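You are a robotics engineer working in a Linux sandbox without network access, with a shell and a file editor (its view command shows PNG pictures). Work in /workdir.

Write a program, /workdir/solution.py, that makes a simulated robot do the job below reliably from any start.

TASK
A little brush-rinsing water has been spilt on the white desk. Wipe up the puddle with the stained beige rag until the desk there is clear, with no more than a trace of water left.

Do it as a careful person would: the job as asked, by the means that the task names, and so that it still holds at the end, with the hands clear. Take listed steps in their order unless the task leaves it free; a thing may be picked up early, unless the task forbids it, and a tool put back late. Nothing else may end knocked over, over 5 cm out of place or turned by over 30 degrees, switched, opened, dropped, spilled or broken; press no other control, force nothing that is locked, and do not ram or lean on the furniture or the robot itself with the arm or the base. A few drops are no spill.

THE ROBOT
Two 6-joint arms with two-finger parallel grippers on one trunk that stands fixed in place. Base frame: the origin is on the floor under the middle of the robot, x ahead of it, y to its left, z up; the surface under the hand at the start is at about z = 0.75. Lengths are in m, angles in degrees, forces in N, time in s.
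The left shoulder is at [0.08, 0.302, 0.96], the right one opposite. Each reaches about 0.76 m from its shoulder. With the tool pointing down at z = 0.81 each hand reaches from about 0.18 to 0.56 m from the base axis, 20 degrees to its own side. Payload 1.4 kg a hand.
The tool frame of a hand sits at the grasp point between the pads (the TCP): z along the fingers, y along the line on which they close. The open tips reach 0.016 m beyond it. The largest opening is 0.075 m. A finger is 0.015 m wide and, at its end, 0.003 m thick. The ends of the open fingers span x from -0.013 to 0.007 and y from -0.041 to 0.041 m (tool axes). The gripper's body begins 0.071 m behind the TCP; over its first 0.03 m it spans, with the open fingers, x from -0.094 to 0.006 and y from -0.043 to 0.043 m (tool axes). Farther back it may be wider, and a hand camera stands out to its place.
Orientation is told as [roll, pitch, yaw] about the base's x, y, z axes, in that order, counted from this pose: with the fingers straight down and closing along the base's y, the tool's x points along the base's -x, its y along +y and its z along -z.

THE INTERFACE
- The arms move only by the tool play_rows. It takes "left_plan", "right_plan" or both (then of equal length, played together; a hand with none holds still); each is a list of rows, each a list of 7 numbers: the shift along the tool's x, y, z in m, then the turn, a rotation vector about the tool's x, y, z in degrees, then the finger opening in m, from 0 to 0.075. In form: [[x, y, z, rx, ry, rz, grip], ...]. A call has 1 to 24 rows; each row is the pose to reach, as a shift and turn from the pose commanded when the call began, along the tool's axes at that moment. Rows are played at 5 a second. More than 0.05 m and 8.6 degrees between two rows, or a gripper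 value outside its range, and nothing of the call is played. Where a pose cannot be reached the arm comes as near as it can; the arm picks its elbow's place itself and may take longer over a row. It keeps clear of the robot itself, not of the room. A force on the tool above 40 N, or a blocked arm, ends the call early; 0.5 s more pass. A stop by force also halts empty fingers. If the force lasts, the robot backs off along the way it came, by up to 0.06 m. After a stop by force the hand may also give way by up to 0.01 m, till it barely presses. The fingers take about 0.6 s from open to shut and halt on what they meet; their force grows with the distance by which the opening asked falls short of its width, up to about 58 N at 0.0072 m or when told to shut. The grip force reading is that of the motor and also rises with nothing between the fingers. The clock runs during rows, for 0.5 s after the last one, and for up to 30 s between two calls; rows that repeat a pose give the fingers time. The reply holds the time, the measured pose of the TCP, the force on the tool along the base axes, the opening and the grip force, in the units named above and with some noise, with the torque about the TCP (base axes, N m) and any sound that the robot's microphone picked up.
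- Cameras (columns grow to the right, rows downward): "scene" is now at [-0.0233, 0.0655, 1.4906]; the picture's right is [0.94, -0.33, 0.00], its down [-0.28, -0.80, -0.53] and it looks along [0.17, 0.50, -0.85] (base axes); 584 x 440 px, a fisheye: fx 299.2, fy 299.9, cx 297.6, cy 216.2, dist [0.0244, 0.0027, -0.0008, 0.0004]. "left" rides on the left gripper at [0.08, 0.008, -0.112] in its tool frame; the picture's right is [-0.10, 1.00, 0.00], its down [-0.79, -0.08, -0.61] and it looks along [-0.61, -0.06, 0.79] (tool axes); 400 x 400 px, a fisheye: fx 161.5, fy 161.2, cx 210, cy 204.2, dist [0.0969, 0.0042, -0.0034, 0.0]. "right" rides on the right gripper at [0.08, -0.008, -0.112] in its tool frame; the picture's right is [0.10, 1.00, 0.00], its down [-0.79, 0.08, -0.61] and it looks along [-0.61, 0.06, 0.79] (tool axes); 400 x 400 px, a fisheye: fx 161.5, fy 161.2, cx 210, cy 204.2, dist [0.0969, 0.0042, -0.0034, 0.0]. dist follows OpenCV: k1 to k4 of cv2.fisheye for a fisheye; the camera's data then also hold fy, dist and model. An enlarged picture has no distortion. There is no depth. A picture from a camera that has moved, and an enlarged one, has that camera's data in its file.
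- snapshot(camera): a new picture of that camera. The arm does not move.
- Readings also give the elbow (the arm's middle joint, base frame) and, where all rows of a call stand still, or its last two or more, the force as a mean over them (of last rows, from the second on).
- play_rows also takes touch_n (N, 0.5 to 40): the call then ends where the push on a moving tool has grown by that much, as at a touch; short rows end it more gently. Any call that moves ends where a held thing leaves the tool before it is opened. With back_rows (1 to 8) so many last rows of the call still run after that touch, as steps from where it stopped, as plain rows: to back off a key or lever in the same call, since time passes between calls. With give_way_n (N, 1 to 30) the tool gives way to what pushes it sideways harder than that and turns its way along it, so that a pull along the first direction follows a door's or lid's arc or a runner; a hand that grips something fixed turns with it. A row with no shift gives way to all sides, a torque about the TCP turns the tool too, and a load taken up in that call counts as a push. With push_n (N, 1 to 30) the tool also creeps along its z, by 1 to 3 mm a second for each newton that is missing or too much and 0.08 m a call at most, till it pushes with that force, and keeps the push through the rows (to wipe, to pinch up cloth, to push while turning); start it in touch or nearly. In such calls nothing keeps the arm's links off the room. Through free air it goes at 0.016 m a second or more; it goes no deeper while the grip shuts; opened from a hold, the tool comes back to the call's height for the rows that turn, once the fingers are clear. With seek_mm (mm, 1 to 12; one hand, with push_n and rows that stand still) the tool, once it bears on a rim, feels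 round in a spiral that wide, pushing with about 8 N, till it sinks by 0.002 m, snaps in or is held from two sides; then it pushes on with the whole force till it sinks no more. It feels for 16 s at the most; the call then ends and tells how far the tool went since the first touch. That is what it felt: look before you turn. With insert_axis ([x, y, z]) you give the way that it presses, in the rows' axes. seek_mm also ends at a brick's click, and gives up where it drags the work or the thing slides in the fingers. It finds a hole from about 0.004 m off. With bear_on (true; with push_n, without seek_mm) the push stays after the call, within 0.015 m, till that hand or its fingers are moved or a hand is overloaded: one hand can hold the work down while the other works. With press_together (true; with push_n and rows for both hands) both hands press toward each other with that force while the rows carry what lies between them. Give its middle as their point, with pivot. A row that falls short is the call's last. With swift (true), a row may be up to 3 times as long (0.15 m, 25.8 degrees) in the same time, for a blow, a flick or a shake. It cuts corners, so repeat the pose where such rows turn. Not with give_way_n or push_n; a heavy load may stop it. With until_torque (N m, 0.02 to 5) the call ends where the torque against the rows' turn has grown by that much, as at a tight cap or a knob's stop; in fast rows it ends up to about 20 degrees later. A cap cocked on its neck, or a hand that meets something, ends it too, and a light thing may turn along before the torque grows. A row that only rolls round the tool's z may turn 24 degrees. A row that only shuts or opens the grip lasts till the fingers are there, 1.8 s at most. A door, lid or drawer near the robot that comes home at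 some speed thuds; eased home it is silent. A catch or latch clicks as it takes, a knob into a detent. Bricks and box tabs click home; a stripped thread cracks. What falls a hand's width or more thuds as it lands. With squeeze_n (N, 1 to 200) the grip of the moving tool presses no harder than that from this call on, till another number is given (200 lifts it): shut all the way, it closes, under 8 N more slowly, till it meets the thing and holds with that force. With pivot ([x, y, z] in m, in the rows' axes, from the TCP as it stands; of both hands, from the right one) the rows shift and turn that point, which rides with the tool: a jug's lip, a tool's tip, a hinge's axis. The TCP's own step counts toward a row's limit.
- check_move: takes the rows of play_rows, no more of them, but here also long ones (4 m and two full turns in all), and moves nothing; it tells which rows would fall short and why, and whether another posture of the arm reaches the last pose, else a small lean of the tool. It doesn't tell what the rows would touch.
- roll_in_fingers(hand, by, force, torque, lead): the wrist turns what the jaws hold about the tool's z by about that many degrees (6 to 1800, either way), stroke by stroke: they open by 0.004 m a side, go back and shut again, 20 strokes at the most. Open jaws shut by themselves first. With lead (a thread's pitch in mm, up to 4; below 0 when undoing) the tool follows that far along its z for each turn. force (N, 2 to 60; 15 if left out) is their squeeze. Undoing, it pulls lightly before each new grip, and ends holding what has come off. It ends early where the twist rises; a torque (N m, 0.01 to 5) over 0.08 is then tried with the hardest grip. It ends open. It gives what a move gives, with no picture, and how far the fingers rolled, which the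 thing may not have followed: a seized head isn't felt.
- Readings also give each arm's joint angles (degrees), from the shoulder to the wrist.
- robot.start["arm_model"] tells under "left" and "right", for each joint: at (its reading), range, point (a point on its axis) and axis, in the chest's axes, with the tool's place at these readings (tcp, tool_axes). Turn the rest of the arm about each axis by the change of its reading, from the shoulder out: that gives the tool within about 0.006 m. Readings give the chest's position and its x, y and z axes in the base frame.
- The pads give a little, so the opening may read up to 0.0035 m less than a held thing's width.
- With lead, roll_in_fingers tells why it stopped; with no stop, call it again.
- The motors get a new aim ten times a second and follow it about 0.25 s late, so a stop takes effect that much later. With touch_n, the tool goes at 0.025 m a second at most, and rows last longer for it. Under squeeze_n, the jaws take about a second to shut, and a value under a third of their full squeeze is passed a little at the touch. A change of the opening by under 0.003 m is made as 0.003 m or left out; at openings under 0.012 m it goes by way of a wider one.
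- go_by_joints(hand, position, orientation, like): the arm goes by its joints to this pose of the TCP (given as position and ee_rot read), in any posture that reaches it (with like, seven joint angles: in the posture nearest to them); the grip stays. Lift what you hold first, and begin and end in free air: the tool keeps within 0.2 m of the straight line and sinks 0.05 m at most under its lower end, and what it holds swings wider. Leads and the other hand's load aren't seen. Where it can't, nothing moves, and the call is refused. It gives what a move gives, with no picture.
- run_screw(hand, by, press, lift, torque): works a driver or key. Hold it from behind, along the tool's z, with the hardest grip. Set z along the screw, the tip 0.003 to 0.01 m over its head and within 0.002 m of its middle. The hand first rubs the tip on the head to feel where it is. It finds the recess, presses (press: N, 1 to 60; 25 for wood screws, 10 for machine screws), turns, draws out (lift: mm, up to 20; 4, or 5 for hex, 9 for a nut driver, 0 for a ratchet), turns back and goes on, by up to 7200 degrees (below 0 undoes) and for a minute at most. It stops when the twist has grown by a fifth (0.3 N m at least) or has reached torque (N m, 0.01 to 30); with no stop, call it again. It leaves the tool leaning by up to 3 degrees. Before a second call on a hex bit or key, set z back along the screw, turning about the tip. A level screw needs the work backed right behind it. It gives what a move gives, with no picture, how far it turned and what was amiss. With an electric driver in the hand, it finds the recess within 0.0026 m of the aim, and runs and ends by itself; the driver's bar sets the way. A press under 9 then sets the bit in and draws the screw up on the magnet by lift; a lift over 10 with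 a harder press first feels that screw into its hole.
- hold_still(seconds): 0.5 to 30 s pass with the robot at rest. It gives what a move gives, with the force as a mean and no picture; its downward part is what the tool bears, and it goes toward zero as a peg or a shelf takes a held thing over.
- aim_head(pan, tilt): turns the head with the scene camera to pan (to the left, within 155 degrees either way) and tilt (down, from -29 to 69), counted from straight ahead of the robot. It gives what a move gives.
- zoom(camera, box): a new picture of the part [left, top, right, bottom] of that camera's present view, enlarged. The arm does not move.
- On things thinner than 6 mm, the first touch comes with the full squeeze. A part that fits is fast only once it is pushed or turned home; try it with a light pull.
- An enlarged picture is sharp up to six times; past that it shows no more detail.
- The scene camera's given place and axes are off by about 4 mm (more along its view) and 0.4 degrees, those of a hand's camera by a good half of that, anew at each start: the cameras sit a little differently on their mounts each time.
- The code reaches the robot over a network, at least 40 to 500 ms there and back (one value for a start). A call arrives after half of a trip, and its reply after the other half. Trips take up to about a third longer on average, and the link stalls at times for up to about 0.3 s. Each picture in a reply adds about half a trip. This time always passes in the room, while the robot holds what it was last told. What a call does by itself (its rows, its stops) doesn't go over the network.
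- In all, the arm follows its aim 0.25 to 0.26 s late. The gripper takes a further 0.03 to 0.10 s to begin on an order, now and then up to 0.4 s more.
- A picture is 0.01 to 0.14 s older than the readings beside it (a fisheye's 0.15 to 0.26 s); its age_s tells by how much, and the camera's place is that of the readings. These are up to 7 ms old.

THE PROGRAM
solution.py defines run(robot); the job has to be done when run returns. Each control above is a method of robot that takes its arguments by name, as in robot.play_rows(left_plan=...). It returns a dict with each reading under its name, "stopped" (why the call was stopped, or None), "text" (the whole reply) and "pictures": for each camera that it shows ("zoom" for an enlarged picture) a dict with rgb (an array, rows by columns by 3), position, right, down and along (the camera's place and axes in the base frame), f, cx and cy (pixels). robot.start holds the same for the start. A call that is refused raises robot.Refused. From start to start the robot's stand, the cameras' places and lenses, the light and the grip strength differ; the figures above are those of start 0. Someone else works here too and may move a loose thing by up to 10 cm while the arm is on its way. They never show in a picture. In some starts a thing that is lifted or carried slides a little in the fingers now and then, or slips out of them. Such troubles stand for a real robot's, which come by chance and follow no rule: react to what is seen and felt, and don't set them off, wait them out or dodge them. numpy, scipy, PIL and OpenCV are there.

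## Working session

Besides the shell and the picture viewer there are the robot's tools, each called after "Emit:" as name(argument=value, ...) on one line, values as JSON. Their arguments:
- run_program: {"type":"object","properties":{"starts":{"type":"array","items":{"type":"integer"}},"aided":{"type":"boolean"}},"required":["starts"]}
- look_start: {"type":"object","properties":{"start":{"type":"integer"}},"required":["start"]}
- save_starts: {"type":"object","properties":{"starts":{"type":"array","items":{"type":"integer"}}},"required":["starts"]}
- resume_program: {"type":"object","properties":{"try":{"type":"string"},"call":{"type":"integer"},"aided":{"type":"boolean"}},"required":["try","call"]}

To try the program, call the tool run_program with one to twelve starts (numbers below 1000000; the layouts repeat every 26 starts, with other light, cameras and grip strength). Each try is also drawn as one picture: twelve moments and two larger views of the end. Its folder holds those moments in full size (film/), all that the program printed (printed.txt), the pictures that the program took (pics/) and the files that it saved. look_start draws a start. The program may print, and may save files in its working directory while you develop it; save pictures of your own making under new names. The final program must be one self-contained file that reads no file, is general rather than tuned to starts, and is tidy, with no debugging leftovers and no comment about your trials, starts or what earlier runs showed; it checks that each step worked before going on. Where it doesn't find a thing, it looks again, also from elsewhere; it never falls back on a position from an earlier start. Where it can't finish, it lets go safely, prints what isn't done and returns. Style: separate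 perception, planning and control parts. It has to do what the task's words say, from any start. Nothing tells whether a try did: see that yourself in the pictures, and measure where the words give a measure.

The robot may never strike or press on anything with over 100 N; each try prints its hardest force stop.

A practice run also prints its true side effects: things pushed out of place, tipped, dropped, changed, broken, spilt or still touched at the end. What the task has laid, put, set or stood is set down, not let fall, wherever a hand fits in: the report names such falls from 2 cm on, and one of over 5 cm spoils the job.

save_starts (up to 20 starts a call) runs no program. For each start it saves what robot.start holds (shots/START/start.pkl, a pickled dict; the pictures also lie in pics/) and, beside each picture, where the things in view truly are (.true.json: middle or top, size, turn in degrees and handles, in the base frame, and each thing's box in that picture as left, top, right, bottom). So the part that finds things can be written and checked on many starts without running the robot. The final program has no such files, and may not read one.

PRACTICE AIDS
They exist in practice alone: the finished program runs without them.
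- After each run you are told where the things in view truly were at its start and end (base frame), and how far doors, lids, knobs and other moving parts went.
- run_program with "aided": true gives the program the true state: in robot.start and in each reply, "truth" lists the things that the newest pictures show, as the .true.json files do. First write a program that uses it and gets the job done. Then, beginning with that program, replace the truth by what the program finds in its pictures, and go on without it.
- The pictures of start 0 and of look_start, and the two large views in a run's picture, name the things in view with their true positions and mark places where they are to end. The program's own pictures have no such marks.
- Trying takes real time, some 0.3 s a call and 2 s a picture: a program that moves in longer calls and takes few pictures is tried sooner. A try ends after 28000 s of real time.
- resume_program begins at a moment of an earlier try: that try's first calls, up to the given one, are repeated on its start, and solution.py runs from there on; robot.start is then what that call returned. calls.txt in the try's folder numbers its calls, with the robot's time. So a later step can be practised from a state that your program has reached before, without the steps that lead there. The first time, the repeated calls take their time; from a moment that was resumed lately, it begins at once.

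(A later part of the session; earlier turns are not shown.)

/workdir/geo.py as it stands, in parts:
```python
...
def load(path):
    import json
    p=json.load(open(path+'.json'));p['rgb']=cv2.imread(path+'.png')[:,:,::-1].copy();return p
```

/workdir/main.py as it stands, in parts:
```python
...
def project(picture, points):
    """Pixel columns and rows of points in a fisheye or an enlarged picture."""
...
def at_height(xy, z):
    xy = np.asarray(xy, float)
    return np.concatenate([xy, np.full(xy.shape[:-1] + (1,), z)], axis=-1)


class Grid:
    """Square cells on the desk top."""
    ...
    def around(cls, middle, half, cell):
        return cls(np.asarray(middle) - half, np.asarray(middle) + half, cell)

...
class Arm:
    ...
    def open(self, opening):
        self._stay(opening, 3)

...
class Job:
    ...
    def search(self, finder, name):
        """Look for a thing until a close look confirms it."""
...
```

View /workdir/view/a.png

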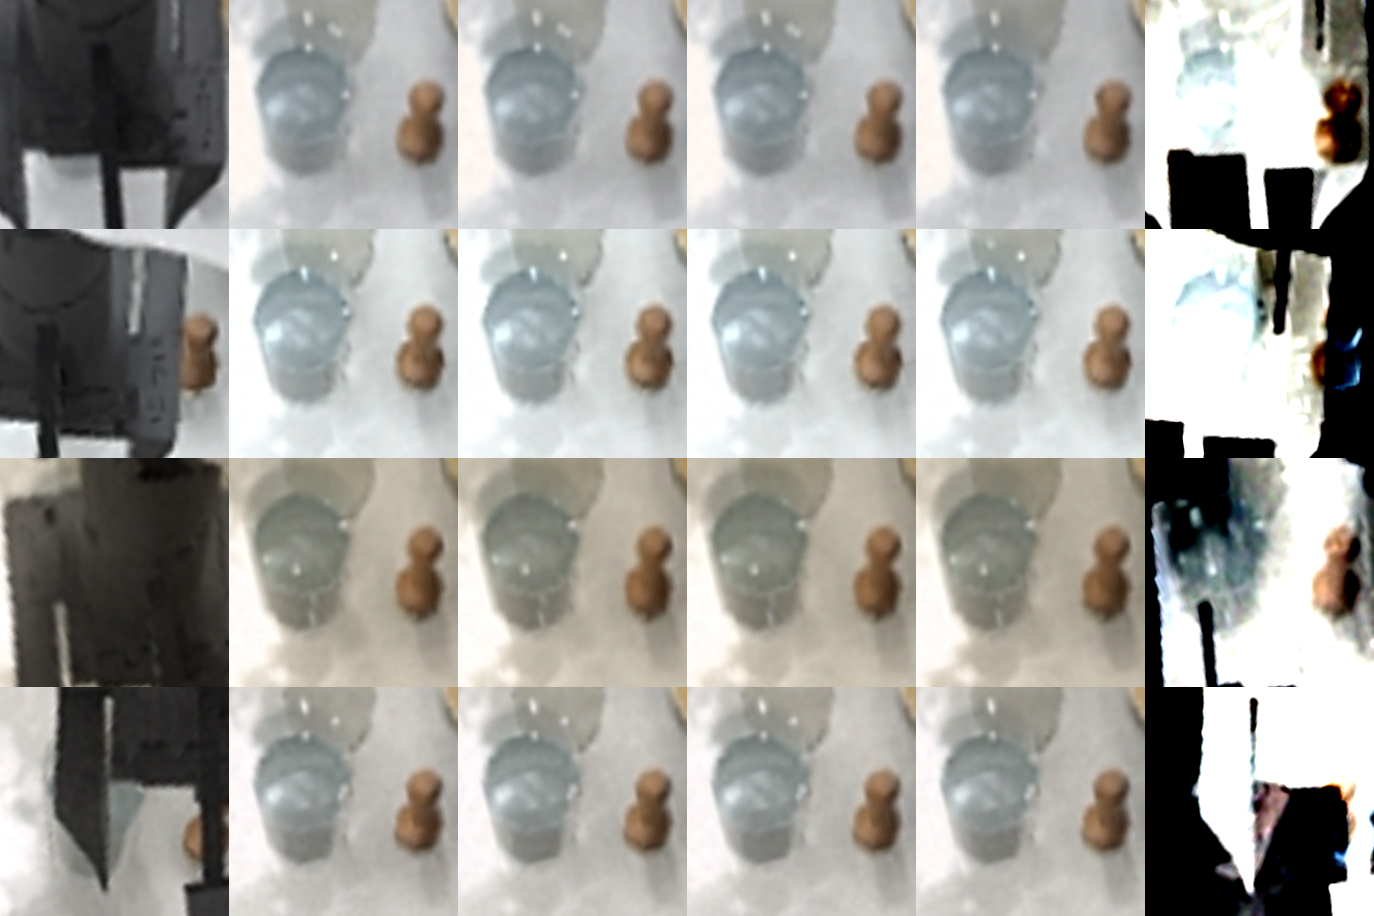

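```bash
cd /workdir && cat > cup3.py <<'EOF'
import sys,glob,re,numpy as np,cv2
from geo import *
import main as M
worst=0
for d in sorted(glob.glob('runs/025*')+glob.glob('runs/026*')):
    m=re.search(r'Puddle of \d+ cm2 at \[\s*(\S+?),?\s+(\S+?)\s*\]',open(d+'/printed.txt').read()); c=np.array([float(m[1]),float(m[2])])
    fs=sorted(glob.glob(d+'/pics/*scene.png'))[1:]; ps=[load(f[:-4]) for f in fs]
    for name,off,h in [('cup',[0.16,-0.09],0.05),('dauber',[0.145,-0.17],0.035)]:
        g=M.Grid.around(c+off,h,0.001); o=[]
        for p in ps:
            u,v=(a.astype(np.float32) for a in M.project(p,M.at_height(g.xy,0.75)))
            o.append(cv2.remap(np.asarray(p['rgb']).astype(np.float32).mean(2),u,v,cv2.INTER_CUBIC))
        sh=[]
        for b in o:
            W=np.eye(2,3,dtype=np.float32); _,W=cv2.findTransformECC(o[-1],b,W,cv2.MOTION_TRANSLATION); sh.append(float(np.hypot(*W[:,2])))
        if name=='cup': worst=max(worst,sh[-4])
        if '500003' in d or '678910' in d: print(d,name,[f[-13:-10] for f in fs],np.round(sh,1))
print('largest cup shift, before wiping to end, mm:',round(worst,2))
EOF
python cup3.py
```

```text
runs/026_start500003 cup ['006', '008', '010', '012', '031', '068', '102', '112'] [0.6 0.1 0.1 0.1 0.1 0.  0.1 0. ]
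runs/026_start500003 dauber ['006', '008', '010', '012', '031', '068', '102', '112'] [1.  0.1 0.1 0.1 0.4 0.4 0.4 0. ]
runs/026_start678910 cup ['006', '008', '010', '012', '032', '069', '103', '113'] [0.3 0.2 0.2 0.2 0.2 0.3 0.3 0. ]
runs/026_start678910 dauber ['006', '008', '010', '012', '032', '069', '103', '113'] [0.2 0.2 0.1 0.2 0.1 0.1 0.1 0. ]
largest cup shift, before wiping to end, mm: 0.37
```

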